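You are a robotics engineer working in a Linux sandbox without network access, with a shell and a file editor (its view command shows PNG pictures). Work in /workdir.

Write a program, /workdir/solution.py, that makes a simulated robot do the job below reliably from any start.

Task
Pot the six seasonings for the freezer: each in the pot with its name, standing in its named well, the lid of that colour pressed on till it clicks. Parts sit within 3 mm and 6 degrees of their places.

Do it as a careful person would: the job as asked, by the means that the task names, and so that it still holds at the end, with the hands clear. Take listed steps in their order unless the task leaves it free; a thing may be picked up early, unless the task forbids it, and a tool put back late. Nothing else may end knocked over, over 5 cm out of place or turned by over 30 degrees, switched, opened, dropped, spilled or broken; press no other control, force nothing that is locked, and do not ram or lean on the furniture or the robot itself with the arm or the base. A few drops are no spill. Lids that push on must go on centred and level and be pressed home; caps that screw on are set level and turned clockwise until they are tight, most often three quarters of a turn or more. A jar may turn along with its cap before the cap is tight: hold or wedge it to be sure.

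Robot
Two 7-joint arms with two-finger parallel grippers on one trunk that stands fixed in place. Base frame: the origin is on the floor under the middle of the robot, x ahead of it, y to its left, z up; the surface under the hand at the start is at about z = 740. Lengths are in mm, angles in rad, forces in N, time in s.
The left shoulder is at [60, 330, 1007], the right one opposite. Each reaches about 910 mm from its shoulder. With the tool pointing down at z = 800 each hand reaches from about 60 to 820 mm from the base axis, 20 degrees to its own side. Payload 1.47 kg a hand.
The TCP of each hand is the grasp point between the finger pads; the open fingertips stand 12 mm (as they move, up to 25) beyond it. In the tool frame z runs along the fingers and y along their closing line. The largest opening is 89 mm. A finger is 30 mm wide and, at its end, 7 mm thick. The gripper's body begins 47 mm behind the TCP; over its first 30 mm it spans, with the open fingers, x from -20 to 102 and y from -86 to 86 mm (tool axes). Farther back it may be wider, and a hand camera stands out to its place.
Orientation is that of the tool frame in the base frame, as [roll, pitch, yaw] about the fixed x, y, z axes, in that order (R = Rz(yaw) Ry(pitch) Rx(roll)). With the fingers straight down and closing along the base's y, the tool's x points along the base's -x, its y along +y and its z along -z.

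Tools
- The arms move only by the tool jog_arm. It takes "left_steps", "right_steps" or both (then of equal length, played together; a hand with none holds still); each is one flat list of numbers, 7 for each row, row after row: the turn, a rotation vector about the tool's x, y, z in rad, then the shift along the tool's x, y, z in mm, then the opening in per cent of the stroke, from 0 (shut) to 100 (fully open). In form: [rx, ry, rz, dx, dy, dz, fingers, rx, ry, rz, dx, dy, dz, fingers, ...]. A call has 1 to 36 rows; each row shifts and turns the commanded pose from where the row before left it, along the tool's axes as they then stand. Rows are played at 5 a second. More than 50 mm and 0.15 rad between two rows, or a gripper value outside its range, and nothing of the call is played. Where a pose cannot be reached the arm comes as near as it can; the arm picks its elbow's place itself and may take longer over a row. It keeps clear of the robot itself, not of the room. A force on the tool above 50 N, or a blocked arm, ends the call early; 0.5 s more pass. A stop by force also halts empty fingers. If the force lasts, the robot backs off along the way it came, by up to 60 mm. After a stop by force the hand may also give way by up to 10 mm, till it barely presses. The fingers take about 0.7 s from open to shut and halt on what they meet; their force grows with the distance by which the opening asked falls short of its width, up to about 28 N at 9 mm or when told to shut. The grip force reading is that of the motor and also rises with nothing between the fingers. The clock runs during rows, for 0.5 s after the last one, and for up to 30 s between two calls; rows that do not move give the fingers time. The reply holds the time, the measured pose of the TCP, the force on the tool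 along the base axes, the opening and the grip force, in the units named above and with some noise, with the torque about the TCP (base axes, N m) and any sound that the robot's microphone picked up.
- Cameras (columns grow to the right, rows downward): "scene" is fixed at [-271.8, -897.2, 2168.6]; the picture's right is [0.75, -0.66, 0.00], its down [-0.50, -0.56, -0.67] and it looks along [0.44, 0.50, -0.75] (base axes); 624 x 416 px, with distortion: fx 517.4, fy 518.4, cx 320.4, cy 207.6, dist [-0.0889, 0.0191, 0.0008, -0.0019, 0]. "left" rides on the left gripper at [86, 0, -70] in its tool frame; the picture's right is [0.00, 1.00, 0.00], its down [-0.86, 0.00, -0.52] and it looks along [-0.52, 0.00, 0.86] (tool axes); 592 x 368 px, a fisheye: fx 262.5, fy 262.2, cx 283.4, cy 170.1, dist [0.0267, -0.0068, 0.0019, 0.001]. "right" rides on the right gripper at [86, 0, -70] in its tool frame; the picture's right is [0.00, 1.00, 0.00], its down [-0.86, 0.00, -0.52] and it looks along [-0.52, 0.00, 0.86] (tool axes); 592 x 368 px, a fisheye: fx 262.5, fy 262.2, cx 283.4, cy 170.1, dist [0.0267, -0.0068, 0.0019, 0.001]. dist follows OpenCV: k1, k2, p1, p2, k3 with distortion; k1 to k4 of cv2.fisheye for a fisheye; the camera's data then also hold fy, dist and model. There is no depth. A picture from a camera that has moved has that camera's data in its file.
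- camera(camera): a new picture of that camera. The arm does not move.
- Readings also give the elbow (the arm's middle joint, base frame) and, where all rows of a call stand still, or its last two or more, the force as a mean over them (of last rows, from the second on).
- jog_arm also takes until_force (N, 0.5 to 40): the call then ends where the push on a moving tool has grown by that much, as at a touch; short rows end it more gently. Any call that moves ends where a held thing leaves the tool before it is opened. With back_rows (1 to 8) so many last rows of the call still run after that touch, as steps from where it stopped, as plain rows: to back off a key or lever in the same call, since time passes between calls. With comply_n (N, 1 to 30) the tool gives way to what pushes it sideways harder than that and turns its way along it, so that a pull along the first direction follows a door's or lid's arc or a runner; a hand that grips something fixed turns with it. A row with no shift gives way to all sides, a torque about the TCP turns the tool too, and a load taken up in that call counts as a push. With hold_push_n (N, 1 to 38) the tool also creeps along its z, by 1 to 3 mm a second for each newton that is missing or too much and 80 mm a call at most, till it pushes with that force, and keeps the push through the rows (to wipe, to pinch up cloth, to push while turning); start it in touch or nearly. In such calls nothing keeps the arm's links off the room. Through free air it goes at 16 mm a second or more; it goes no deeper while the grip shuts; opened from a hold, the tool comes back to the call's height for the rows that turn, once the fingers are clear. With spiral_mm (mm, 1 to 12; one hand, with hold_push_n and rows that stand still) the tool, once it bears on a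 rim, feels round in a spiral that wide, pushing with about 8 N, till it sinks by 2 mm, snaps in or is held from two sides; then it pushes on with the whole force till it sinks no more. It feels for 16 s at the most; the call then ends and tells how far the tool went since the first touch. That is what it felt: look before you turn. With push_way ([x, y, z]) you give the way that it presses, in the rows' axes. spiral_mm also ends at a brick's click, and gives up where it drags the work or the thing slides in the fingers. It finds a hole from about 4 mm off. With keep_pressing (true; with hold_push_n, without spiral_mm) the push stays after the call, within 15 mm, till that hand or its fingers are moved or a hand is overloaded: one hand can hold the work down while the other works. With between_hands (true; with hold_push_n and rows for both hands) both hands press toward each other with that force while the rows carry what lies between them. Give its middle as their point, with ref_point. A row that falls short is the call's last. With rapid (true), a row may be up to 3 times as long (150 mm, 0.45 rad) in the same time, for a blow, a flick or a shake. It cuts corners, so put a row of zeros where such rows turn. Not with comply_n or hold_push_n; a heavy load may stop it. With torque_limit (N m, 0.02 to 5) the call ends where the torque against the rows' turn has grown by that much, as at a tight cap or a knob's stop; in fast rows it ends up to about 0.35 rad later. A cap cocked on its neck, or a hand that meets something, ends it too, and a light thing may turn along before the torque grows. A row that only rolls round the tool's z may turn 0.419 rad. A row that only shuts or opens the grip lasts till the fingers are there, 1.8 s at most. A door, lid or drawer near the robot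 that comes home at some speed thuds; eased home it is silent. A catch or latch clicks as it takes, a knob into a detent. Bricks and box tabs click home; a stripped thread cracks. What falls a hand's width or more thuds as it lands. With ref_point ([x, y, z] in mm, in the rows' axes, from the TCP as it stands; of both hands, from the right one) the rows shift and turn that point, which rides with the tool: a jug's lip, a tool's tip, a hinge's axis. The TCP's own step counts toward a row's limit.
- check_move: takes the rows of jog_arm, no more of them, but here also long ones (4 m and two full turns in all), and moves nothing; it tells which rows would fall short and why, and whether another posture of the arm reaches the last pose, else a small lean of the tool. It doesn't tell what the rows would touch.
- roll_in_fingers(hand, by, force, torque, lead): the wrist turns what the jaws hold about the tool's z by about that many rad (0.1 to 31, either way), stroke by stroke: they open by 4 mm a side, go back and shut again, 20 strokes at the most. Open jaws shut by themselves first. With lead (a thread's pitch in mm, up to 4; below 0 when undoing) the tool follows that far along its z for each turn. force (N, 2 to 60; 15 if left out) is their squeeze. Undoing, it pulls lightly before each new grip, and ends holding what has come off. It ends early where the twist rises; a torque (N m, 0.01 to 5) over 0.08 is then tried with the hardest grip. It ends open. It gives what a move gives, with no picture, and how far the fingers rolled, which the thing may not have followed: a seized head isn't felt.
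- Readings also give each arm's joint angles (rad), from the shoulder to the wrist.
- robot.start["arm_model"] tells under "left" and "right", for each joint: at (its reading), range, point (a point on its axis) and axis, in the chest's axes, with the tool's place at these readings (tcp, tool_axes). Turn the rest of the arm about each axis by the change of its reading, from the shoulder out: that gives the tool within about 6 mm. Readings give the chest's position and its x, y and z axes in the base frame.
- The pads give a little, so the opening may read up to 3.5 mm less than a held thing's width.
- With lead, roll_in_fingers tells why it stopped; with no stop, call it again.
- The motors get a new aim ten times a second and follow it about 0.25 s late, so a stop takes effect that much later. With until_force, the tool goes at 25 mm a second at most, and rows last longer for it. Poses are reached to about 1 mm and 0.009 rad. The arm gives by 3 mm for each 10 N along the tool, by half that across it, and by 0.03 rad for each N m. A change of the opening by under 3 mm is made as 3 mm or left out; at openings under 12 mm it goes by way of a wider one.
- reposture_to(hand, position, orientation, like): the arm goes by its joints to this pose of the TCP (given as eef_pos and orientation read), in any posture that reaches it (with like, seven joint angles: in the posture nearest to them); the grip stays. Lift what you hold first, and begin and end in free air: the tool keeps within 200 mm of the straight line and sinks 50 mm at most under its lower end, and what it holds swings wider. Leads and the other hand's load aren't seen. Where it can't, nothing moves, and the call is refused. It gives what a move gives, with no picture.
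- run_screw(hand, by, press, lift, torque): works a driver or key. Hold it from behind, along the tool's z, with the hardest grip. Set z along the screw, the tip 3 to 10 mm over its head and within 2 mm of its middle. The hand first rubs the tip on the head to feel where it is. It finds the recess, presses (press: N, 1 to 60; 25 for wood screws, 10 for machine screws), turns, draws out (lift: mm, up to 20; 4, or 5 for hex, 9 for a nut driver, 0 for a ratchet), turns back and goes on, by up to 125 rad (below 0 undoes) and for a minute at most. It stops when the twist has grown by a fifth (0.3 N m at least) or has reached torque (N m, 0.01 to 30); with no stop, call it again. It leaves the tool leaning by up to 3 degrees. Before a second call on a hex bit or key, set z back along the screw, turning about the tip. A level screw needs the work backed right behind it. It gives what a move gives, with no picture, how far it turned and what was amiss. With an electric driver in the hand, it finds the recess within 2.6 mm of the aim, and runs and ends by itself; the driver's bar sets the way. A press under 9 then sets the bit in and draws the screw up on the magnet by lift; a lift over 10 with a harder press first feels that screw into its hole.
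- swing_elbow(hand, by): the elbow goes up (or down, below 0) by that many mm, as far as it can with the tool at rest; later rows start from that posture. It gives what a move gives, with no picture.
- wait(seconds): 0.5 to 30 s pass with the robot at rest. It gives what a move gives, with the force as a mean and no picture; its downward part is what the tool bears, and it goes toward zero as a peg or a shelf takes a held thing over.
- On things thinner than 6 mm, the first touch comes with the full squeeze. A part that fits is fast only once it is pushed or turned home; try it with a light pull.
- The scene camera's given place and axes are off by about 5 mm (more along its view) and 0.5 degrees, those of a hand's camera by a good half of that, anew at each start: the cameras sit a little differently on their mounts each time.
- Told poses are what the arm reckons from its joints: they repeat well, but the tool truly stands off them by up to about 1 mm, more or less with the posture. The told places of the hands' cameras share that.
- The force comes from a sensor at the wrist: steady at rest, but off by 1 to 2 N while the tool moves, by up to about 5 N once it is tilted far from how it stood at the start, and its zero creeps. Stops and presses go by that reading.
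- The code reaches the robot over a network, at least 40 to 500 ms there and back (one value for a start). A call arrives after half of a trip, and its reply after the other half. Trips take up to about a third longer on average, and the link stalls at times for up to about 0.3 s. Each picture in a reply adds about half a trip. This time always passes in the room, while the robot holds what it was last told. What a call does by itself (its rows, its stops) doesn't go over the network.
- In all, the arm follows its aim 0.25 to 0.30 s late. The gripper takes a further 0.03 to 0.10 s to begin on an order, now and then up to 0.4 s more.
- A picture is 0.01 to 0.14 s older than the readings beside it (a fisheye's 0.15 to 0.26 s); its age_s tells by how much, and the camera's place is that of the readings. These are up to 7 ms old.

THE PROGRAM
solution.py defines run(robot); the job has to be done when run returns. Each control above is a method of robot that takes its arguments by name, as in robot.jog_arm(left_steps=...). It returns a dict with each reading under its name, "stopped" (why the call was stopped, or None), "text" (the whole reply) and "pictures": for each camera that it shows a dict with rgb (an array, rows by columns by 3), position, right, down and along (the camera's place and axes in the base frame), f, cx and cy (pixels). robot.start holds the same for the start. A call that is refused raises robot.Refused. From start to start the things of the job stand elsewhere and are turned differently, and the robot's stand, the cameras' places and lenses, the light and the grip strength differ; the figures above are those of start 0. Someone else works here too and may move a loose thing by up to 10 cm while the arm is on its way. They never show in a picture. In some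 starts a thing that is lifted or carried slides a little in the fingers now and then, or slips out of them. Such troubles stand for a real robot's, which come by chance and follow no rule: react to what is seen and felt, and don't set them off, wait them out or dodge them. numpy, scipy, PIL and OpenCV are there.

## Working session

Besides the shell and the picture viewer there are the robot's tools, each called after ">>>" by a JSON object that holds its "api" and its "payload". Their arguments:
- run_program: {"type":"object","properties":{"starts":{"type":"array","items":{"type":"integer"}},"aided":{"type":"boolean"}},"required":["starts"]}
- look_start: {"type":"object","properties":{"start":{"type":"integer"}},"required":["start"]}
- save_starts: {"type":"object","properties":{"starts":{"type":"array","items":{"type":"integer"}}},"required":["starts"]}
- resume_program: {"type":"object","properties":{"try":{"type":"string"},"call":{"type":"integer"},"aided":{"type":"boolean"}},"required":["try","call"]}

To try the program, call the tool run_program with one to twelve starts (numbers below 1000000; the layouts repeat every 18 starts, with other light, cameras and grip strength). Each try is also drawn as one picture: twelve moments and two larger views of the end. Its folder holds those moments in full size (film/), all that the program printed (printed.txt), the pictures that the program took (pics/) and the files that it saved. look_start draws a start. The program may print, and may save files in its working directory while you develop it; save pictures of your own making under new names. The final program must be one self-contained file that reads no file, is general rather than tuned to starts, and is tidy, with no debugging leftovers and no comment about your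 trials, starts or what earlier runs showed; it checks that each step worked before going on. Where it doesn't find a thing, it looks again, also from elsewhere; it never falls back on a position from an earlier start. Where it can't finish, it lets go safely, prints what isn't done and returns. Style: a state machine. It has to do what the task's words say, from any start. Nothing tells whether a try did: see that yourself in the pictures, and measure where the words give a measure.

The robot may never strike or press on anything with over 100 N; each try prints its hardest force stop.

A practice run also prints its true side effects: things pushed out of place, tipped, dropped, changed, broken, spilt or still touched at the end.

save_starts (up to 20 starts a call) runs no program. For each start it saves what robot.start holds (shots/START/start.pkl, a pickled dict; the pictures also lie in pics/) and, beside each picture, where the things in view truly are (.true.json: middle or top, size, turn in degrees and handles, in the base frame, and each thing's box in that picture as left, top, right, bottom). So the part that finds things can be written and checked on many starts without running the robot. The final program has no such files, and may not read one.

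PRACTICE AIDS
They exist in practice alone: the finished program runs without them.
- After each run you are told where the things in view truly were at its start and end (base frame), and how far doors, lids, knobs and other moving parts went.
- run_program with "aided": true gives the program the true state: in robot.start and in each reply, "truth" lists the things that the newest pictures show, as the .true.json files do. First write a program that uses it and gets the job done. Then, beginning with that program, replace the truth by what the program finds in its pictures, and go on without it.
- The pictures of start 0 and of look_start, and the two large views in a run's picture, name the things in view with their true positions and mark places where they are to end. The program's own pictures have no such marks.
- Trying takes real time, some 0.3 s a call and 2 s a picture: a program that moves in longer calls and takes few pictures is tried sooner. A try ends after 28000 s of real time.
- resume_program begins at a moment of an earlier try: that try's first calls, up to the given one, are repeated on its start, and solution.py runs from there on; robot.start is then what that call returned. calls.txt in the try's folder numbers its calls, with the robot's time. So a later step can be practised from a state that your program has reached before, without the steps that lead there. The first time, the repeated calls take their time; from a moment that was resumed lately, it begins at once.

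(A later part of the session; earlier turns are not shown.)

```bash
cd /workdir && cat dev/v2.py
```

```text
# ---------------------------------------------------------------- pots, lids and seasonings

class Shape:
    """Something round about an axis: the rings that show as edges, and the ways it may rest."""
    blurs = (1.2,) * 6 + (0,) * 14

    def __init__(self, rings, paint, palette, outline, leaning=(), fallen=()):
        self.rings, self.paint, self.palette, self.outline = rings, paint, palette, np.array(outline, float)
        self.usual = [(0, UP)] + [(TABLE - BOARD, axis) for axis in [UP, *leaning]]
        self.fallen = [(step, axis) for step in (0, TABLE - BOARD) for axis in fallen]

    def depth(self, axes):
        """How far the lowest point lies under the middle."""
        cos = np.asarray(axes)[..., 2, None]
        return (self.outline[:, 0] * np.sqrt(np.maximum(1 - cos ** 2, 0)) - self.outline[:, 1] * cos).max(axis=-1)

    def curves(self, centres, axes, view, count):
        return ring_points(self.rings, centres, axes, count)

    def painted(self, centre, axis, view):
        """Points of the coloured part that face the camera."""
        rings, outward, upward = self.paint
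        points = ring_points(rings, centre[None], axis[None], 30).reshape(-1, 3)
        normals = outward * unit(points - centre - np.outer((points - centre) @ axis, axis)) + upward * axis
        return points[(normals * unit(view.pos - points)).sum(axis=1) > 0.35]

    def misfit(self, views, centre, axis):
        """How far the colour at a pose lies from each of the shape's colours."""
        pixels = np.concatenate([view.colours(self.painted(centre, axis, view)) for view in views])
        return colour_misfit(purest(pixels), self.palette) if len(pixels) > 5 else np.full(len(self.palette), 99.0)

    def score(self, centres, axes, views, blur, count, within=None):
        """How well the pictures show the shape's outlines, for each of many poses."""
        axes = np.broadcast_to(axes, centres.shape)
        total, seen = np.zeros(len(centres)), np.zeros(len(centres))
        for view in views:
            shown = np.flatnonzero(view.shows(centres, within)) if within else np.arange(len(centres))
            for part in (shown[start:start + 1000] for start in range(0, len(shown), 1000)):
                strength, sight = view.support(self.curves(centres[part], axes[part], view, count), blur)
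                total[part] += strength
                seen[part] += sight
        return total / (seen + 0.3)

    def play(self, axis):
        """The shifts and tilts by which a first guess is usually off, one to a row."""
        return np.block([[np.diag([2.5, 2.5, 2.0]), np.zeros((3, 3))], [np.zeros((2, 3)), 0.09 * np.array(across(axis))]])

    def fit(self, views, centre, axis, play=None, blurs=None, count=24):
        """The pose near a guess that the pictures show best: middle, axis and score."""
        play = self.play(axis) if play is None else np.array(play)
        views = [view for view in views if view.shows(centre + 22 * circle(8)).any()]

        def poses(trials):
            moved = trials @ play
            return centre + moved[..., :3], unit(axis + moved[..., 3:])

        def score(trials, blur):
            centres, axes = poses(trials)
            sunk = np.maximum(TABLE - 1.5 - centres[:, 2] + self.depth(axes), 0)
            return self.score(centres, axes, views, blur, count) - 0.02 * sunk - 0.001 * np.square(trials).sum(axis=1)

        best, fit = climb(score, np.zeros(len(play)), np.ones(len(play)), blurs or self.blurs)
        return *poses(best), fit

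    def guesses(self, views, spots, step, stances):
        """Poses of the shape resting at the spots, with their scores, the likeliest first."""
        centres = np.concatenate([spots + UP * (rise + self.depth(axis)) for rise, axis in stances])
        axes = np.repeat([axis for _, axis in stances], len(spots), axis=0)
        best = np.argsort(-self.score(centres, axes, views, 2.5, 12, 430))[:max(400, len(spots) // 2)]
        centres = (centres[best, None] + grid(np.zeros(3), step / 3, step / 3, step / 3).reshape(-1, 3)).reshape(-1, 3)
        axes = np.repeat(axes[best], len(centres) // max(len(best), 1), axis=0)
        scores = self.score(centres, axes, views, self.blurs[0], 20, 430)
        order = np.argsort(-scores)
        return centres[order], axes[order], scores[order]


class Lump(Shape):
    """A seasoning, taken as a flattened ball; its outline depends on where it is seen from."""
    blurs = (2.5,) * 5 + (1.5,) * 8

    def __init__(self, radii, colour):
        self.radii = np.array([radii[0], radii[0], radii[1]], float)
        angles = np.radians(np.arange(-90, 91, 30))
        outline = np.stack([radii[0] * np.cos(angles), radii[1] * np.sin(angles)], axis=1)
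        super().__init__([(1, 0)], None, [colour], outline)

    def curves(self, centres, axes, view, count):
        ball = ring_points(self.rings, 0 * centres, unit((view.pos - centres) / self.radii), count)
        return ball * self.radii.astype(np.float32) + centres[:, None, None].astype(np.float32)

    def misfit(self, views, centre, axis):
        """Both the middle and the rim must have the colour, and the surroundings must not."""
        rims = [self.curves(centre[None], None, view, 16)[0, 0] - centre for view in views]
        zones = [np.concatenate([view.colours(centre + share * rim) for view, rim in zip(views, rims)])
                 for share in (0.4, 0.85, 1.5)]
        if min(map(len, zones)) < 6:
            return np.array([99.0])
        middle, rim = np.median(zones[0], axis=0), np.median(zones[1], axis=0)
        step = np.median(length(zones[2] - middle))
        return np.maximum(colour_misfit(middle, self.palette), colour_misfit(rim, self.palette)) + 20 * np.exp(-(step / 8) ** 2)

    def play(self, axis):
        return np.diag([2.5, 2.5, 1.5, 0, 0, 0])[:3]

    def fit(self, *guess, **how):
        centre, axis, fit = super().fit(*guess, **how)
        return centre, axis, min(fit * 1.3, 0.7)


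class Cup(Shape):
    """A pot: its rings, and the two sides of its wall as they are seen."""

    def curves(self, centres, axes, view, count):
        side = unit(np.cross(axes, view.pos - centres) + 1e-9)
        radii, heights = np.linspace(self.outline[0], self.outline[-1], count // 2).T
        radii, heights = np.concatenate([radii, -radii[::-1]]), np.concatenate([heights, heights[::-1]])
        walls = centres[:, None] + side[:, None] * radii[:, None] + axes[:, None] * heights[:, None]
        return np.concatenate([super().curves(centres, axes, view, count), walls[:, None].astype(np.float32)], axis=1)


WELL = Shape(WELL_RINGS, ([(27.3, 8)], -1, 0), WELL_COLOURS, [(30, 0), (30, 16)])
POT = Cup([(27.4, 24.8), (27.25, 19.5), (26.75, 6.5), (25, -22)], ([(26.9, 10), (27, 13), (27.1, 16)], 1, 0), LABEL_COLOURS,
          [(25, -25), (26.3, 0), (27.6, 25)], [*tilted(15, 6), *tilted(29, 12)], [*tilted(87, 24), -UP])
LID = Shape([(29.2, -0.8), (8.2, 19.7)], ([(17, 1), (24, 1)], 0, 1), LID_COLOURS,
            [(25, -8), (29, -1), (10, 20)], [*tilted(17, 6), *tilted(33, 12)])
FOODS = [Lump(radii, colour) for radii, colour in zip(FOOD_RADII, FOOD_COLOURS)]


def shape_of(kind, index):
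    return {'pot': POT, 'lid': LID, 'food': FOODS[index]}[kind]


def name_of(kind, index):
    return NAMES[index] + ('' if kind == 'food' else ' ' + kind)


@dataclass
class Thing:
    """A pot, lid or seasoning at a pose, with how plainly it was seen there and in which views."""
    kind: str
    index: int
    centre: np.ndarray
    axis: np.ndarray
    quality: float = 1.0
    views: tuple = ()

    @property
    def key(self):
        return self.kind, self.index

    @property
    def shape(self):
        return shape_of(*self.key)

    def hull(self, margin=0.0):
        """Points on the thing's outside, or a margin beyond it."""
        outline = self.shape.outline
        grown = outline + margin * np.stack([np.ones(len(outline)), np.sign(outline[:, 1])], axis=1)
        return ring_points(grown, self.centre[None], self.axis[None], 20).reshape(-1, 3).astype(float)

    def in_tool(self, pose):
        return replace(self, centre=(self.centre - pose.pos) @ pose.rot, axis=self.axis @ pose.rot)

    def in_base(self, pose):
        return replace(self, centre=pose.pos + pose.rot @ self.centre, axis=pose.rot @ self.axis)


def recognise(guess, views, **how):
    """The thing that fits near a guess; pots and lids take the name of their colour."""
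    centre, axis, fit = guess.shape.fit(views, guess.centre, guess.axis, **how)
    misfits = guess.shape.misfit(views, centre, axis)
    index = guess.index if guess.kind == 'food' else int(misfits.argmin())
    return Thing(guess.kind, index, centre, axis, fit - 0.025 * misfits.min())


def in_fingers(held, view):
    """A held pot or lid as the picture shows it, in the tool frame, where it can only slide and pitch."""
    shape, tool = held.shape, view.tool

    def fitted(centre, axis):
        play = np.block([[np.diag([1.5, 0.4, 1.5]) @ tool.rot.T, np.zeros((3, 3))], [np.zeros(3), 0.05 * np.cross(tool.rot[:, 1], axis)]])
        centre, axis, fit = shape.fit([view], centre, axis, play, count=40)
        return replace(held, centre=centre, axis=axis, quality=fit).in_tool(tool)

    guess = held.in_base(tool)
    best = fitted(guess.centre, guess.axis)
    if best.quality > (0.55 if held.kind == 'lid' else 0.4):
        return best
    middle, reach = (4.5, 7.5) if held.kind == 'lid' else (-9, 24)
    shifts = grid(np.array([0, middle, 0]), 12, reach, 1.5).reshape(-1, 3)[:, [0, 2, 1]]
    pitched = turn(np.radians(np.arange(-24, 25, 4))[:, None] * [0, 1, 0]) @ held.axis
    centres = tool.to_base(np.repeat(held.centre + shifts, len(pitched), axis=0))
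    axes = np.tile(pitched, (len(shifts), 1)) @ tool.rot.T
    scores = shape.score(centres, axes, [view], 2.5, 24)
    least = best.quality + 0.08
    for _ in range(6):
        top = scores.argmax()
        other = fitted(centres[top], axes[top])
        if other.quality > max(least, best.quality):
            best = other
        scores[length(centres - centres[top]) < 5] = -1
    return best


def busy_spots(views, spots):
    """The spots over which the pictures show enough edges for something to lie there."""
    total = sum(sample(view.busy, view.project(spots + 20 * UP)) * view.shows(spots + 20 * UP)[:, None] for view in views)
    return spots[total[:, 0] > 0.25 * (total[:, 1] + 0.2)]


def detect(kind, index, views, spots, tries, any_way):
    """Things of a kind that the pictures show at any of the spots."""
    shape, found = shape_of(kind, index), []
    centres, axes, scores = shape.guesses(views, spots, SPOT_STEP, shape.usual + shape.fallen * any_way)
    for _ in range(40 + tries):
        if len(found) == tries or not len(scores) or scores[0] < 0.2:
            break
        done = length(centres - centres[0]) < 12
        if shape.misfit(views, centres[0], axes[0]).min() < 12:
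            found.append(recognise(Thing(kind, index, centres[0], axes[0]), views))
            done |= length(centres - found[-1].centre) < (30 if found[-1].quality > 0.5 else 9)
        centres, axes, scores = centres[~done], axes[~done], scores[~done]
    return found


def clashes(first, second):
    return length(first.centre - second.centre) < 13 * sum(1 if thing.kind == 'food' else 1.6 for thing in (first, second))
```

```bash
cd /workdir && cat dev/v3.py dev/v4.py
```

```text
# ---------------------------------------------------------------- the scene

class Scene:
    """Where the rack, board, card and loose things are, and which parts are in their places."""

    def __init__(self, rack, board, card):
        self.rack, self.board, self.card = rack, board, card
        self.loose, self.placed = {}, set()

    def goal(self, kind, index):
        return Thing(kind, index, well_places(self.rack)[index] + UP * (SEATS[kind] - PLATE), UP)

    def things(self, but=()):
        return [thing for thing in [*self.loose.values(), *(self.goal(*key) for key in self.placed)] if thing.key not in but]

    def ground(self, points, margin):
        """The height of the table, board or rack under points, with their edges moved out by a margin."""
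        on_board = (np.abs(self.board.to_own(points)[..., :2]) < BOARD_HALF + margin).all(axis=-1)
        on_rack = (np.abs(self.rack.to_own(points)[..., :2] - RACK_MIDDLE) < RACK_HALF + margin).all(axis=-1)
        return np.select([on_rack, on_board], [PLATE, BOARD], TABLE)

    def card_points(self, step, margin):
        """Points of the card's face, as rows from the bottom up."""
        if not self.card:
            return np.zeros((0, 0, 3))
        face = grid(np.array([CARD_HEIGHT / 2, 0, 0]), CARD_HEIGHT / 2, CARD_HALF + margin, step)
        return self.card.to_base(face @ turn([0, CARD_LEAN - np.pi / 2, 0]).T + [-5, 0, TABLE])

    def obstacles(self, but):
        wells = ring_points(WELL_RINGS[:1], well_places(self.rack), np.tile(UP, (len(NAMES), 1)), 20)
        parts = [thing.hull() for thing in self.things(but)] + [wells, self.card_points(15, 8)]
        return np.concatenate([part.reshape(-1, 3) for part in parts])

    def gaps(self, poses, width, but=()):
        """How near the gripper comes to anything that stands on the ground, at each pose."""
        points = self.obstacles(but)
        points = points[((points > poses.pos.min(axis=0) - 220) & (points < poses.pos.max(axis=0) + 220)).all(axis=1)]
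        local = np.moveaxis((points - poses.pos[:, None]) @ poses.rot, -1, 0).astype(np.float32, order='C')
        local[1] = np.abs(local[1])
        gaps = np.full(len(poses.pos), 99.0)
        for low, high in np.concatenate([finger_boxes(width)[::2], BODY_BOXES]).astype(np.float32)[..., None, None]:
            beyond = np.maximum(low - local, local - high)
            apart = np.sqrt(np.square(np.maximum(beyond, 0)).sum(axis=0)) + np.minimum(beyond.max(axis=0), 0)
            gaps = np.minimum(gaps, apart.min(axis=1, initial=99))
        return gaps

    def headroom(self, poses, *widths):
        """How far the gripper's lowest part stays over the ground, at each pose."""
        points = poses.to_base(corners(np.concatenate([*map(finger_boxes, widths), BODY_BOXES])).reshape(-1, 3))
        return (points[..., 2] - self.ground(points, 3)).min(axis=-1)

    def free_spots(self, key):
        """Places on the board with room to set something down, and that room."""
        spots = self.board.to_base(grid(UP * BOARD, *(BOARD_HALF - 45), 30)).reshape(-1, 3)
        spots = spots[self.ground(spots, 45) == BOARD]
        return spots, length((spots[:, None] - self.obstacles([key]))[..., :2]).min(axis=1)

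    def spots(self, near=None, within=np.inf):
        """Places beside the rack and before the card where a thing may lie."""
        spots = self.board.to_base(grid(UP * BOARD, *(BOARD_HALF + 90), SPOT_STEP)).reshape(-1, 3)
        keep = self.ground(spots, 0) < PLATE
        if self.card:
            own = self.card.to_own(spots)
            keep &= (own[:, 0] < -8) | (np.abs(own[:, 1]) > CARD_HALF + 30)
        return spots[keep if near is None else keep & (length((spots - near)[:, :2]) < within)]

    def fixtures(self):
        """The rack and the card as clouds of points, in pieces that are nearly straight in a picture."""
        rack = [self.rack.to_base(grid(np.array([*RACK_MIDDLE, height]), *RACK_HALF, 15)) for height in (BOARD, PLATE)]
        card = self.card_points(47, 25)[:5]
        return [np.array(rack)] + [card[:, column:column + 2] for column in range(card.shape[1] - 1)]

    def identify(self, views, spots, wanted):
        """Note where the pictures show wanted things at the spots, clear of the known ones.

        What is plainly seen is taken first and covered up, so that its edges can't pass for more.
        """
        spots = busy_spots(views, spots)
        for least, any_way in ((0.5, False), (0.3, True)):
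            for kind, index in [('lid', 0), ('pot', 0)] + [('food', index) for index in (0, 3, 4, 5, 1, 2)]:
                missing = [key for key in wanted if key not in self.loose and key[0] == kind and (kind != 'food' or key[1] == index)]
                if not missing:
                    continue
                for other in self.loose.values():
                    spots = spots[length((spots - other.centre)[:, :2]) > (14 if other.kind == 'food' else 30)]
                opaque = [other.hull(1.5) for other in self.things() if other.kind != 'pot' or kind == 'pot']
                covered = [view.without([*self.fixtures(), *opaque]) for view in views]
                found = [self.weighed(thing, views) for thing in detect(kind, index, covered, spots, 2 + 2 * len(missing), any_way)]
                for thing in sorted(found, key=lambda thing: -thing.quality):
                    if thing.quality > least and thing.key in missing and thing.key not in self.loose:
                        if not any(clashes(thing, other) for other in self.things()):
                            self.loose[thing.key] = thing

    def weighed(self, thing, views):
        """The thing with its nearest views, and with less credit if it would be sunk in the ground."""
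        sunk = self.ground(thing.centre, -30) - (thing.centre[2] - thing.shape.depth(thing.axis))
        views = sorted((view for view in views if view.shows(thing.centre)), key=lambda view: length(view.pos - thing.centre))
        return replace(thing, quality=thing.quality - 0.04 * max(sunk - 4, 0), views=tuple(views[:4]))


# ---------------------------------------------------------------- grasps and set-downs

@dataclass
class Plan:
    """A pose for a hand to take or leave a thing at; final where that is the thing's own place."""
    cost: float
    hand: 'Hand'
    pose: Pose
    final: bool = False


def cheapest(plans):
    return min(plans, key=lambda plan: plan.cost)


def width_of(thing):
    return {'pot': 55.0, 'lid': 20.0, 'food': 2 * FOOD_RADII[thing.index][0]}[thing.kind]


def pitches_of(kind):
    return np.radians(sorted({sign * pitch for pitch in PITCHES[kind] for sign in (1, -1)}))


def grip_on(thing, pitch, aside=0.0):
    """The thing in the tool frame as it is best held: a pot under its rim, a lid by its knob."""
    axis, tips = np.array([np.sin(pitch), 0, -np.cos(pitch)]), UP * finger_reach(width_of(thing))
    centres = {'pot': -5 * UP - 25 * axis, 'lid': tips - (2.5 + 15 * abs(axis[0])) * axis, 'food': tips - 7 * UP}
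    return replace(thing, centre=centres[thing.kind] + [aside, 0, 0], axis=axis)


def poses_for(held, centre, axis):
    """The tool's poses, all round, that put a held thing at a place with its axis along another."""
    rots = swing(UP, axis) @ turn(np.radians(np.arange(0, 360, 15))[:, None] * UP) @ DOWNWARD @ swing(held.axis, -UP)
    return Pose(centre - rots @ held.centre, rots)


def best_of(scene, hand, poses, width, but, extra=0.0, final=False):
    """The plan with the pose that strains the arm least and leaves most room round the gripper."""
    costs = hand.strain(poses) + extra
    if np.isfinite(costs).any():
        gaps = np.minimum(scene.gaps(poses, width, but), scene.headroom(poses, width) + 10)
        costs = costs + np.square(np.maximum(12 - gaps, 0) / 3)
    return Plan(costs.min(), hand, poses.one(costs.argmin()), final)


def plan_placing(scene, hand, held, goal):
    """The pose that puts a held thing in its place; for a seasoning, just over its pot's rim."""
    width, own = width_of(held) + 15, [held.key, ('pot', held.index)]
    if held.kind != 'food':
        too_steep = angle_between(held.axis, -UP) > DIRECT_PITCH[held.kind]
        return best_of(scene, hand, poses_for(held, goal.centre, UP), width, own, np.inf if too_steep else 0, True)
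    plans = []
    for pitch in pitches_of('food'):
        poses = poses_for(replace(held, axis=grip_on(held, pitch).axis), goal.centre, UP)
        tips = poses.to_base(corners(finger_boxes(width_of(held) - 8)).reshape(-1, 3))[..., 2].min(axis=1)
        plans.append(best_of(scene, hand, poses.shifted(UP * (RIM + 3 - tips[:, None])), width, own, 0, True))
    return cheapest(plans)


def plan_resting(scene, hands, hand, held):
    """The pose that stands a held thing on the board, where a hand can take it on from."""
    spots, room = scene.free_spots(held.key)
    pitch = np.arctan2(held.axis[0], -held.axis[2])
    spare = max(abs(pitch) - MOST_LEAN, 0)
    leaning = replace(held, axis=grip_on(held, pitch - np.sign(pitch) * spare).axis) if spare else held
    rise = UP * held.shape.depth([0, 0, np.cos(spare)])
    goal = scene.goal(*held.key).centre
    onward = np.min([other.stretch(spots + 40 * UP) + other.stretch(goal + 25 * UP) for other in hands], axis=0)
    costs = np.minimum(onward, 30) + np.square(np.maximum(70 - room, 0) / 10) + length(spots - goal) / 200
    costs += np.square(spare / 0.2) + (np.inf if spare > 0.6 else 0)
    likeliest = np.argsort(costs + np.minimum(hand.stretch(spots + 40 * UP), 30))[:4]
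    return cheapest(best_of(scene, hand, poses_for(leaning, spots[number] + rise, UP), width_of(held) + 15, [held.key], costs[number] + 10)
                    for number in likeliest)


def plan_set_down(scene, hands, hand, held):
    """Straight to the thing's place if that goes well, else by way of the board."""
    direct = plan_placing(scene, hand, held, scene.goal(*held.key))
    if direct.cost < 12 or held.kind == 'food' and np.isfinite(direct.cost):
        return direct
    return cheapest([direct, plan_resting(scene, hands, hand, held)])


def plan_grasp(scene, hands, thing):
    """The hand and pose to take a thing with, given what it will take to set it down."""
    plans, opening = [], width_of(thing) + 19
    for pitch, aside in itertools.product(pitches_of(thing.kind), (0, -8, 8) if thing.kind == 'food' else (0,)):
        held = grip_on(thing, pitch, aside)
        poses = poses_for(held, thing.centre, thing.axis)
        short = np.maximum(2.5 - scene.headroom(poses, opening, width_of(thing) - 6), 0)
        poses = poses.backed(short / np.maximum(-poses.way[:, 2], 0.5))
        extra = np.square(short / 2) + np.square(pitch / (0.1 if thing.kind == 'lid' else 0.7)) + abs(aside) / 2
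        plans += [(best_of(scene, hand, poses, opening, [thing.key], extra), held) for hand in hands]
    best = Plan(np.inf, hands[0], hands[0].aim)
    for plan, held in sorted(plans, key=lambda pair: pair[0].cost):
        if plan.cost < best.cost:
            onward = plan_set_down(scene, hands, plan.hand, held)
            best = cheapest([best, replace(plan, cost=plan.cost + onward.cost, final=onward.final)])
    return best


# ---------------------------------------------------------------- the arms

class Hindered(Exception):
    """A step did not go as planned."""


class Hand:
    """One arm with its gripper and camera. Twist is the tool's turn against the arm's heading."""

    def __init__(self, robot, name):
        self.robot, self.name, self.side = robot, name, 1 if name == 'left' else -1
        self.shoulder = np.array([60.0, 330.0 * self.side, 1007.0])
        self.reading, self.opening, self.mount = robot.start, STROKE, np.zeros(6)
        self.aim = self.measured
        self.clicked = False
        self.shunned = []

    @property
    def measured(self):
        angles = self.reading[self.name + '_orientation']
        return Pose(np.array(self.reading[self.name + '_eef_pos'], float), Rotation.from_euler('xyz', angles).as_matrix())

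    @property
    def width(self):
        return float(self.reading[self.name + '_width'])

    @property
    def elbow_out(self):
        return abs(self.reading[self.name + '_joint angles'][2]) > 0.9

    @property
    def rest(self):
        return self.pose(np.array([370.0, 480.0 * self.side, 1000.0]), 0.7)

    def heading(self, pos):
        return np.arctan2(pos[..., 1] - self.shoulder[1], pos[..., 0] - self.shoulder[0])

    def twist(self, pose):
        level = swing(pose.way, -UP) @ pose.rot
        yaw = np.arctan2(-level[..., 1, 0], -level[..., 0, 0])
        return (self.side * (yaw - self.heading(pose.pos)) + 0.1) % (2 * np.pi) - 0.1

    def pose(self, pos, twist, way=-UP):
        return Pose(pos, swing(-UP, way) @ turn(UP * (self.heading(pos) + self.side * twist)) @ DOWNWARD)

    def stretch(self, pos, way=-UP):
        """The cost of having the wrist far out, or close to either shoulder; infinite out of reach."""
        outward = (pos - self.shoulder) * [1, 1, 0]
        wrist = pos - 247 * way - 76 * unit(outward - way * (outward * way).sum(axis=-1, keepdims=True)) - self.shoulder
        near = np.minimum(length(wrist), length((wrist + [0, 2 * self.shoulder[1], 0])[..., :2]) - 30)
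        far = length(wrist + UP * np.maximum(CARRY - pos[..., 2:], 0))
        costs = np.square(np.maximum(far - 570, 0) / 25) + np.square(np.maximum(260 - near, 0) / 40)
        return np.where((far < 626) & (near > 180), costs, np.inf)

    def strain(self, poses):
        """The cost of poses to this arm: stretch, lean, turn of the wrist, and nearness to failed ones."""
        twist, lean = self.twist(poses), angle_between(poses.way, -UP)
        costs = self.stretch(poses.pos, poses.way) + np.square(lean / 0.4) + 0.25 * np.abs(twist - self.twist(self.aim))
        costs += 2 * np.maximum(np.abs(twist - 3.1) - 2.3, 0)
        for failed in self.shunned:
            alike = np.einsum('...ij,ij', poses.rot, failed.rot) > 2.7
            costs += 15 * (alike & (length(poses.pos - failed.pos) < 40))
        return np.where((np.abs(twist - 3.1) < 2.7) & (lean < MOST_LEAN + 0.1), costs, np.inf)

    def trace(self, goals, step=45.0, bend=0.145, start=None):
        """The poses of a way through goals, at most a step and a bend apart, with a pause at each goal."""
        poses = [start or self.aim]
        for goal in goals:
            ends = [np.array([*pose.pos, self.twist(pose), *pose.way]) for pose in (poses[-1], goal)]
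            count = max(length(goal.pos - poses[-1].pos) / step, 1)
            while True:
                leg = [self.pose(row[:3], row[3], unit(row[4:])) for row in np.linspace(*ends, int(np.ceil(count)) + 1)]
                most = max(Rotation.from_matrix(a.rot.T @ b.rot).magnitude() for a, b in zip(leg, leg[1:]))
                if most <= bend:
                    break
                count = max(np.ceil(count) + 1, np.ceil(count) * most / bend)
            poses += [*leg[1:], goal]
        return poses[1:]

    def rows(self, poses):
        rows = [[*Rotation.from_matrix(a.rot.T @ b.rot).as_rotvec(), *((b.pos - a.pos) @ a.rot), 100 * self.opening / STROKE]
                for a, b in zip([self.aim, *poses], poses)]
        return {self.name + '_steps': np.ravel(rows).tolist()}

    def play(self, poses, **how):
        """Jog through poses. Tells whether the arm was stopped on the way."""
        for start in range(0, len(poses), 36):
            self.reading = self.robot.jog_arm(**self.rows(poses[start:start + 36]), **how)
            self.aim = poses[start:start + 36][-1]
            self.clicked |= any(line.startswith('heard') and ('snap' in line or 'click' in line) for line in self.reading['text'].splitlines())
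            log('   jog', self.name, len(poses), how, self.aim.pos, 'err', self.measured.pos - self.aim.pos, 'F', self.reading[self.name + '_contact_force'], 'w', self.width, 't', self.reading['t'], extra(self.reading))  #DEV
            turned = Rotation.from_matrix(self.aim.rot.T @ self.measured.rot).magnitude() > 0.015
            if turned or how or self.reading['stopped'] or length(self.aim.pos - self.measured.pos) > 1.0:
                self.aim = Pose(self.measured.pos, self.measured.rot if turned else self.aim.rot)
            if self.reading['stopped']:
                return True
        return False

    def reaches(self, goals):
        poses = self.trace(goals, 90.0, 0.4)
        verdict = self.robot.check_move(**self.rows(poses))['text']
        log('   check', self.name, self.reading[self.name + '_joint angles'], verdict[:300]) if 'every row' not in verdict else None  #DEV
        return 'every row' in verdict

    def move(self, *goals):
        """Go through free air, and end at the last goal."""
        for attempt in range(2):
            if self.play(self.trace(goals[-1:] if attempt else goals)):
                raise Hindered(self.reading['stopped'].split(';')[0])
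            miss = length(self.measured.pos - goals[-1].pos)
            if miss < 2.5:
                return
            if miss > 40:
                break
        raise Hindered('the arm fell short')

    def feel(self, goal, gently=8.0):
        """Go straight toward a goal till the tool touches something. Tells whether it did."""
        share = max(1 - gently / length(goal.pos - self.aim.pos), 0)
        near = Pose(self.aim.pos + share * (goal.pos - self.aim.pos), goal.rot)
        return self.play(self.trace([near], 15.0)[:-1] + self.trace([goal], 2.5, start=near), until_force=5)

    def press(self, force, **how):
        self.play([self.aim] * 4, hold_push_n=force, push_way=(-UP @ self.aim.rot).tolist(), **how)

    def grip(self, opening):
        self.opening = min(opening, STROKE)
        self.play([self.aim] * 2)

    def reposture(self, goal):
        """Go by the joints into the plain posture, elbow up, that reaches a pose. Tells whether there is a way."""
        like = [-self.side * self.heading(goal.pos), 0.3, 0, 1.7, 0, 1.2, self.twist(goal) - np.pi]
        try:
            self.reading = self.robot.reposture_to(hand=self.name, position=goal.pos.tolist(), like=np.array(like).tolist(),
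                                                   orientation=Rotation.from_matrix(goal.rot).as_euler('xyz').tolist())
        except self.robot.Refused:
            log('   reposture refused', self.name, goal.pos)  #DEV
            return False
        self.aim = goal
        log('   reposture', self.name, goal.pos, 'err', self.measured.pos - goal.pos, self.reading[self.name + '_joint angles'], extra(self.reading))  #DEV
        if self.reading['stopped'] or length(self.measured.pos - goal.pos) > 5:
            self.aim = self.measured
            raise Hindered('the arm did not change its posture')
        return True

    def picture(self):
        reply = self.robot.camera(camera=self.name)
        note_truth(reply)  #DEV
        return reply['pictures'][self.name]

    def look(self):
        return View(self.picture(), self.mount, self.width)

    def viewpoint(self, pos, yaw):
        """A pose with the fingers down, as near to a place and a turn as the arm comfortably goes."""
        outward = (pos - self.shoulder) * [1, 1, 0]
        far = np.sqrt(615 ** 2 - (pos[2] + 247 - self.shoulder[2]) ** 2) + 76
        pos = pos + outward * (np.clip(length(outward), 270, far) / length(outward) - 1)
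        return self.pose(pos, np.clip(yaw - self.side * self.heading(pos), 0.4, 5.7))
```

```bash
cd /workdir && cat dev/v5.py
```

```text
# ---------------------------------------------------------------- the job

RACK_VIEWS = [(-20, 0, 900, 0), (0, 20, 880, 1.57), (20, 0, 900, 3.0)]
BOARD_VIEWS = [(-25, 170, 920, 1.57), (95, 380, 920, 1.57), (-135, 420, 920, 0.3),
               (-135, 230, 920, 0), (95, 330, 920, 0), (135, 90, 920, 0)]
LEVEL_PLAY = np.diag([1.0, 1.0, 0, 0, 0, 0])[:2]


class Job:
    """The state machine: each state does one step, checks it, and returns the next state."""

    def __init__(self, robot):
        self.robot = robot
        self.hands = [Hand(robot, 'left'), Hand(robot, 'right')]
        self.hand = self.hands[0]
        self.rack = self.scene = self.key = self.held = self.plan = self.last_seen = None
        self.setbacks = Counter()

    def run(self):
        state = self.prepare
        while state:
            log(state.__name__, self.key and name_of(*self.key))  #DEV
            try:
                state = state()
            except (Hindered, self.robot.Refused) as trouble:
                self.setbacks[self.key] += 1
                print(f'{name_of(*self.key) if self.key else "looking round"}: {trouble}')
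                log('!!', trouble)  #DEV
                state = self.recover if sum(self.setbacks.values()) < 8 * MOST_SETBACKS else self.finish

    # ---- ways of getting about

    def use(self, hand):
        """Make a hand the working one, with the other out of its way."""
        if hand is not self.hand and not self.travel(self.hand.rest):
            raise Hindered('the other hand cannot get out of the way')
        self.hand = hand

    def route(self, goal):
        """Goals for the lowest way to a pose that passes clear over everything."""
        hand = self.hand
        if length(goal.pos - hand.aim.pos) < 25 and abs(hand.twist(goal) - hand.twist(hand.aim)) < 0.3:
            return [goal]
        for height in CARRY + np.arange(0, 121, 30):
            goals = [hand.aim.at_least(height), goal.at_least(height)]
            if not self.scene or self.scene.gaps(stacked(hand.trace(goals[1:], start=goals[0])), hand.width).min() > 12:
                break
        return goals[int(hand.aim.pos[2] >= height):] + [goal] * int(goal.pos[2] < height)

    def travel(self, goal, *onward):
        """Take the working hand to a pose from which it can go on to others. Tells whether it could."""
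        hand = self.hand
        if (hand.elbow_out and length(goal.pos - hand.aim.pos) > 60) or not hand.reaches([*self.route(goal), *onward]):
            hand.move(hand.aim.at_least(HIGH))
            hand.reposture(hand.aim)
            if not hand.reaches([*self.route(goal), *onward]):
                if not (hand.reposture(goal.at_least(HIGH)) and hand.reaches([goal, *onward])):
                    return False
        hand.move(*self.route(goal))
        return True

    def go_for(self, planner, *given):
        """Make a plan and bring its hand to a little way before its pose; plan again if it can't get there."""
        for _ in range(8):
            plan = self.plan = planner(self.scene, self.hands, *given)
            log('   plan', plan.hand.name, round(plan.cost, 1), plan.final, plan.pose.pos, plan.pose.way, round(plan.hand.twist(plan.pose), 2))  #DEV
            if not np.isfinite(plan.cost):
                break
            self.use(plan.hand)
            if not self.held:
                plan.hand.opening = width_of(self.scene.loose[self.key]) + 19
            if self.travel(plan.pose.at_least(CARRY) if self.held else plan.pose.backed(STAND_OFF), plan.pose):
                return
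            plan.hand.shunned.append(plan.pose)
        raise Hindered('out of reach')

    def pictures(self, centre, places, shift=0):
        """Pictures from places (ahead, outward, height, turn) round a centre; the shift varies them."""
        hand, pictures = self.hand, []
        for ahead, outward, height, yaw in places:
            pos = np.array([centre[0] + ahead, centre[1] + hand.side * outward, height]) + 25 * circle(3)[shift % 3] * (shift > 0)
            if self.travel(hand.viewpoint(pos, yaw + 0.5 * (shift % 3))):
                pictures.append(hand.picture())
        return pictures

    def views(self, centre, places, shift=0):
        return [View(picture, self.hand.mount, self.hand.width) for picture in self.pictures(centre, places, shift)]

    def views_round(self, centre):
        """Views of a place from three sides, by the hand that is nearest to it."""
        self.use(min(self.hands, key=lambda hand: length(hand.shoulder - centre) - 120 * (hand is self.hand)))
        self.hand.grip(STROKE)
        own = self.scene.board.to_own(centre)
        centre = self.scene.board.to_base(np.array([min(own[0], BOARD_HALF[0] - 30), *own[1:]]))
        return self.views(centre, [(-45, 0, 930, 0.3), (10, -35, 920, 1.9), (30, 25, 930, 3.7)], self.setbacks[self.key])

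    def follow_rack(self, views):
        """Fit the rack anew. Tells whether it is still about where it was."""
        rack, _, fit = fit_rack(self.scene.rack, views, self.scene.placed, MOUNT_SPREAD / 100)
        log('   rack', np.array([rack.x, rack.y, np.degrees(rack.yaw)]), round(fit, 2))  #DEV
        if fit > 0.3:
            self.scene.rack = rack
        return fit > 0.3

    # ---- states: finding things

    def prepare(self):
        """Clear both arms off the board and find the rack."""
        views = [View(self.robot.start['pictures'][hand.name], hand.mount, hand.width) for hand in self.hands]
        for self.hand in self.hands:
            if not (self.hand.reposture(self.hand.rest) or self.travel(self.hand.rest)):
                raise Hindered('an arm cannot get out of the way')
        if self.setbacks[None]:
            views = self.views([470, 0], [(-60, 120, 980, 0), (0, 0, 980, 1.5), (-60, -120, 980, 0)], self.setbacks[None])
        self.rack = search_rack(views, (480, 0), 260, 320)
        if not self.rack:
            raise Hindered('the rack is not in sight')
        return self.survey

    def survey(self):
        """Calibrate each camera on the rack, then find the board, the card and all the parts."""
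        views, centre = [], [self.rack.x, self.rack.y]
        for hand in self.hands:
            self.use(hand)
            pictures = self.pictures(centre, RACK_VIEWS + BOARD_VIEWS, self.setbacks[None])
            plain = (View(picture, np.zeros(6), hand.width) for picture in pictures)
            plain = [view for view in plain if view.shows(well_places(self.rack), 330).sum() >= 3]
            self.rack, hand.mount, fit = fit_rack(self.rack, plain, (), MOUNT_SPREAD)
            log('   mount', hand.mount * [1, 1, 1, 1e3, 1e3, 1e3], fit, self.rack)  #DEV
            if fit < 0.5:
                raise Hindered('the rack does not fit the pictures')
            views += [View(picture, hand.mount, hand.width) for picture in pictures]
        board = find_board(views, self.rack)
        self.scene = Scene(right_way_round(self.rack, views), board, find_card(views, board))
        self.scene.identify(views, self.scene.spots(), PARTS)
        log('   scene', self.scene.rack, board, self.scene.card); [log('   ', show(thing)) for thing in self.scene.loose.values()]  #DEV
        return self.choose

    def search_near(self):
        """Look for the part round the place where it was last seen or held."""
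        self.scene.loose.pop(self.key, None)
        views = self.views_round(self.last_seen)
        self.scene.identify(views, self.scene.spots(self.last_seen, 200), [self.key])
        log('   found', self.key in self.scene.loose and show(self.scene.loose[self.key]))  #DEV
        return self.approach if self.key in self.scene.loose else self.search_all

    def search_all(self):
        """Look over the whole board afresh for all the parts that are not yet in their places."""
        scene, views = self.scene, []
        for hand in sorted(self.hands, key=lambda hand: hand is not self.hand):
            self.use(hand)
            hand.grip(STROKE)
            views += self.views([scene.rack.x, scene.rack.y], RACK_VIEWS[::2] + BOARD_VIEWS, self.setbacks[self.key] + 1)
        before, scene.loose = scene.loose, {}
        scene.identify(views, scene.spots(), [key for key in PARTS if key not in scene.placed])
        [log('   ', show(thing)) for thing in self.scene.loose.values()]  #DEV
        scene.loose.update({key: thing for key, thing in before.items() if key not in scene.loose
                            and not any(clashes(thing, other) for other in scene.things())})
        if self.key not in scene.loose:
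            self.setbacks[self.key] += 1
            self.last_seen = None
            raise Hindered('not found')
        return self.choose

    # ---- states: picking up

    def choose(self):
        """Pots first, then seasonings, then lids; of those that are due, the easiest."""
        scene, self.last_seen = self.scene, None
        for number, kind in enumerate(KINDS):
            due = [(kind, index) for index in range(len(NAMES)) if (kind, index) not in scene.placed
                   and all((earlier, index) in scene.placed for earlier in KINDS[:number])
                   and self.setbacks[kind, index] < MOST_SETBACKS]
            if due:
                self.key = min(due, key=lambda key: plan_grasp(scene, self.hands, scene.loose[key]).cost if key in scene.loose else -1)
                return self.approach if self.key in scene.loose else self.search_all
        self.key = None
        return self.inspect

    def approach(self):
        """Go up to the part and see from close by whether it is still there."""
        thing = self.scene.loose[self.key]
        self.last_seen = thing.centre
        self.go_for(plan_grasp, thing)
        view = self.hand.look()
        centre, axis, fit = thing.shape.fit([view], thing.centre, thing.axis)
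        seen = recognise(thing, [view, view, *thing.views], play=None if thing.views else 2.5 * LEVEL_PLAY)
        log('   alone', show(replace(thing, centre=centre, axis=axis, quality=fit)), 'joint', show(seen))  #DEV
        if fit < 0.25 or length((centre - seen.centre)[:2]) > 6 or thing.views and seen.key != thing.key:
            raise Hindered('it is no longer where it was seen')
        self.scene.loose[self.key] = replace(thing, centre=seen.centre, axis=seen.axis)
        return self.grasp

    def grasp(self):
        """Reach in, shut the fingers, and check by their width that they hold the part."""
        self.go_for(plan_grasp, self.scene.loose[self.key])
        hand, thing, pose = self.hand, self.scene.loose[self.key], self.plan.pose
        if hand.feel(pose):
            if length(hand.aim.pos - pose.pos) > 5:
                hand.shunned.append(pose)
                raise Hindered('the fingers met something')
            hand.move(hand.aim.backed(2.0))
        hand.grip(0)
        if not -(13 if thing.kind == 'food' else 5) < hand.width - width_of(thing) < (8 if thing.kind == 'food' else 4):
            hand.grip(max(width_of(thing) + 19, hand.width + 10))
            raise Hindered('the fingers did not shut on it')
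        held = self.scene.loose.pop(self.key).in_tool(hand.measured)
        self.held = replace(held, centre=held.centre * [1, 0, 1], axis=unit(held.axis * [1, 0, 1]))
        return self.carry

    # ---- states: putting down

    def check_hold(self):
        if self.hand.width < 0.45 * width_of(self.held):
            raise Hindered('it slipped out of the fingers')

    def carry(self):
        """Lift the part and bring it over its place, or over a free spot of the board."""
        self.go_for(plan_set_down if self.setbacks[self.key] < MOST_SETBACKS else plan_resting, self.hand, self.held)
        self.check_hold()
        return self.align

    def see_hold(self, view):
        """Note how the part now sits in the fingers. Tells whether it has slid or turned there."""
        held = self.held
        if held.kind == 'food':
            guess, y = held.in_base(view.tool), view.tool.rot[:, 1]
            play = [[*(0.4 * y), 0, 0, 0], [*(2.5 * unit(np.cross(y, guess.centre - view.pos))), 0, 0, 0]]
            seen = recognise(guess, [view], play=play, blurs=(5,) * 4 + (2.5,) * 5 + guess.shape.blurs, count=40).in_tool(view.tool)
            log('   held', held.centre, held.axis, '->', seen.centre, seen.axis, show(seen.in_base(view.tool)))  #DEV
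            self.held = seen if seen.quality > 0.15 else held
            return False
        seen = in_fingers(held, view)
        slid = length(seen.centre - held.centre) > 3.5 or angle_between(seen.axis, held.axis) > 0.07
        log('   held', held.centre, held.axis, '->', seen.centre, seen.axis, show(seen.in_base(view.tool)), 'SLID' * bool(slid))  #DEV
        self.held = seen if slid else replace(held, centre=np.where([0, 1, 0], seen.centre, held.centre))
        return slid

    def align(self):
        """See how the part now sits in the fingers and where its place is, and line the two up."""
        hand, scene, pose = self.hand, self.scene, self.plan.pose
        view = hand.look()
        slid, held = self.see_hold(view), self.held
        if not self.plan.final or slid and (held.kind == 'pot' or angle_between(held.axis, -UP) > DIRECT_PITCH['lid']):
            self.go_for(plan_resting, hand, held)
            return self.lower
        view = view.without([held.in_base(view.tool).hull(2)])
        if not self.follow_rack([view]):
            raise Hindered('the rack is not where it was')
        target = scene.goal(*self.key).centre
        if held.kind == 'lid':
            pot = scene.goal('pot', held.index)
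            target = target + POT.fit([view], pot.centre, UP, 0.5 * LEVEL_PLAY, count=40)[0] - pot.centre
            log('   pot off', target - scene.goal(*self.key).centre, show(replace(pot, centre=target - 27 * UP)))  #DEV
        rot = pose.rot if held.kind == 'food' else swing(pose.rot @ held.axis, UP) @ pose.rot
        pos = target - rot @ held.centre
        self.plan.pose = Pose(np.array([*pos[:2], pose.pos[2]]) if held.kind == 'food' else pos, rot)
        hand.move(self.plan.pose.at_least(CARRY - 5))
        return self.lower

    @property
    def short_of_seat(self):
        log('   high', round(self.hand.aim.pos[2] - self.plan.pose.pos[2], 1))  #DEV
        return self.hand.aim.pos[2] - self.plan.pose.pos[2] > 4.5

    def lower(self):
        """Lower the part till it bears on something; a seasoning is held just over its pot's rim."""
        hand, pose, kind = self.hand, self.plan.pose, self.held.kind
        hand.clicked = False
        if kind == 'food' and self.plan.final:
            if hand.feel(pose, 5) and self.short_of_seat:
                raise Hindered('it came down on an edge')
        elif not (hand.feel(pose.shifted(-7 * UP), 16) or hand.feel(pose.shifted(-40 * UP), 1)):
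            raise Hindered('it found nothing to stand on')
        self.check_hold()
        return {'pot': self.seat, 'food': self.release, 'lid': self.press}[kind] if self.plan.final else self.release

    def seat(self):
        """Ease in a pot that has caught on the edge of its well."""
        if self.short_of_seat:
            self.hand.press(10, spiral_mm=4)
        if self.short_of_seat:
            raise Hindered('it came down on an edge')
        return self.release

    def press(self):
        """Press the lid down till it clicks; where it has caught on the rim, feel for the way in first."""
        hand = self.hand
        for attempt, force in enumerate((28, 33, 38)):
            if attempt or self.short_of_seat:
                hand.press(force, spiral_mm=2 + attempt)
            if not hand.clicked:
                hand.press(force, comply_n=3)
            if hand.clicked:
                return self.release
        raise Hindered('the lid did not click')

    def release(self):
        """Open the fingers and lift them clear."""
        hand, thing = self.hand, self.held.in_base(self.hand.measured)
        hand.grip(hand.width + 15)
        self.held, self.last_seen = None, thing.centre
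        hand.move(hand.aim.at_least(CARRY))
        if self.plan.final:
            return self.verify
        self.setbacks[self.key] += 1
        self.scene.loose[self.key] = replace(thing, centre=np.array([*thing.centre[:2], BOARD + thing.shape.depth(UP)]), axis=UP, views=())
        return self.approach if self.setbacks[self.key] < MOST_SETBACKS else self.choose

    def in_place(self, key, views):
        """Whether the pictures show a part in its place."""
        goal = self.scene.goal(*key)
        centre, axis, fit = goal.shape.fit(views, goal.centre, UP, LEVEL_PLAY if goal.kind == 'pot' else None)
        log('   verify', show(replace(goal, centre=centre, axis=axis, quality=fit)), centre - goal.centre, goal.shape.misfit(views, centre, axis).round(0))  #DEV
        if goal.kind == 'food':
            pixels = np.concatenate([view.colours(grid(goal.centre, 18, 18, 2)) for view in views])
            log('   share', np.mean(colour_misfit(pixels.T, goal.shape.palette) < 6).round(2))  #DEV
            return fit > 0.3 and (colour_misfit(pixels.T, goal.shape.palette) < 6).sum() > 0.08 * len(pixels)
        return fit > (0.28 if goal.kind == 'pot' else 0.42) and length(centre - goal.centre) < 6 and angle_between(axis, UP) < 0.09

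    def verify(self):
        """See that the part is in its place; a seasoning is seen from over its pot."""
        hand = self.hand
        if self.key[0] == 'food':
            hand.opening = STROKE
            self.travel(hand.aim.shifted(-70 * hand.aim.rot[:, 0] * [1, 1, 0]))
        if not (self.in_place(self.key, [hand.look()]) or self.in_place(self.key, self.views_round(self.last_seen))):
            raise Hindered('it is not in its place')
        self.scene.placed.add(self.key)
        return self.choose

    # ---- states: mending and ending

    def recover(self):
        """Lift the hand clear, then go on from whatever is still known."""
        hand = self.hand
        if self.held and hand.width < 0.45 * width_of(self.held):
            self.last_seen, self.held = self.held.in_base(hand.measured).centre, None
        if hand.aim.pos[2] < CARRY - 10:
            hand.move(hand.aim.at_least(CARRY))
        if self.held:
            return self.carry if self.setbacks[self.key] < MOST_SETBACKS + 3 else self.finish
        if not self.scene:
            return self.prepare if self.setbacks[None] < 4 else self.finish
        return self.search_near if self.last_seen is not None and self.setbacks[self.key] < MOST_SETBACKS else self.choose

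    def inspect(self):
        """A last look at the rack: whatever is not as it should be is done again."""
        return self.finish

    def finish(self):
        """Let go of anything held where it is supported, clear the hands, and report."""
        for hand in sorted(self.hands, key=lambda hand: hand is not self.hand):
            self.hand = hand
            try:
                if self.held:
                    hand.feel(hand.aim.shifted(UP * (TABLE - hand.aim.pos[2])))
                    hand.grip(hand.width + 15)
                    self.held = None
                self.travel(hand.rest)
            except (Hindered, self.robot.Refused) as trouble:
                print(f'the {hand.name} hand could not go to rest: {trouble}')
        left = [name_of(*key) for key in PARTS if not self.scene or key not in self.scene.placed]
        print('Not in place: ' + ', '.join(left) if left else 'All six seasonings are potted, in their wells, with their lids on.')


def run(robot):
    Job(robot).run()
```

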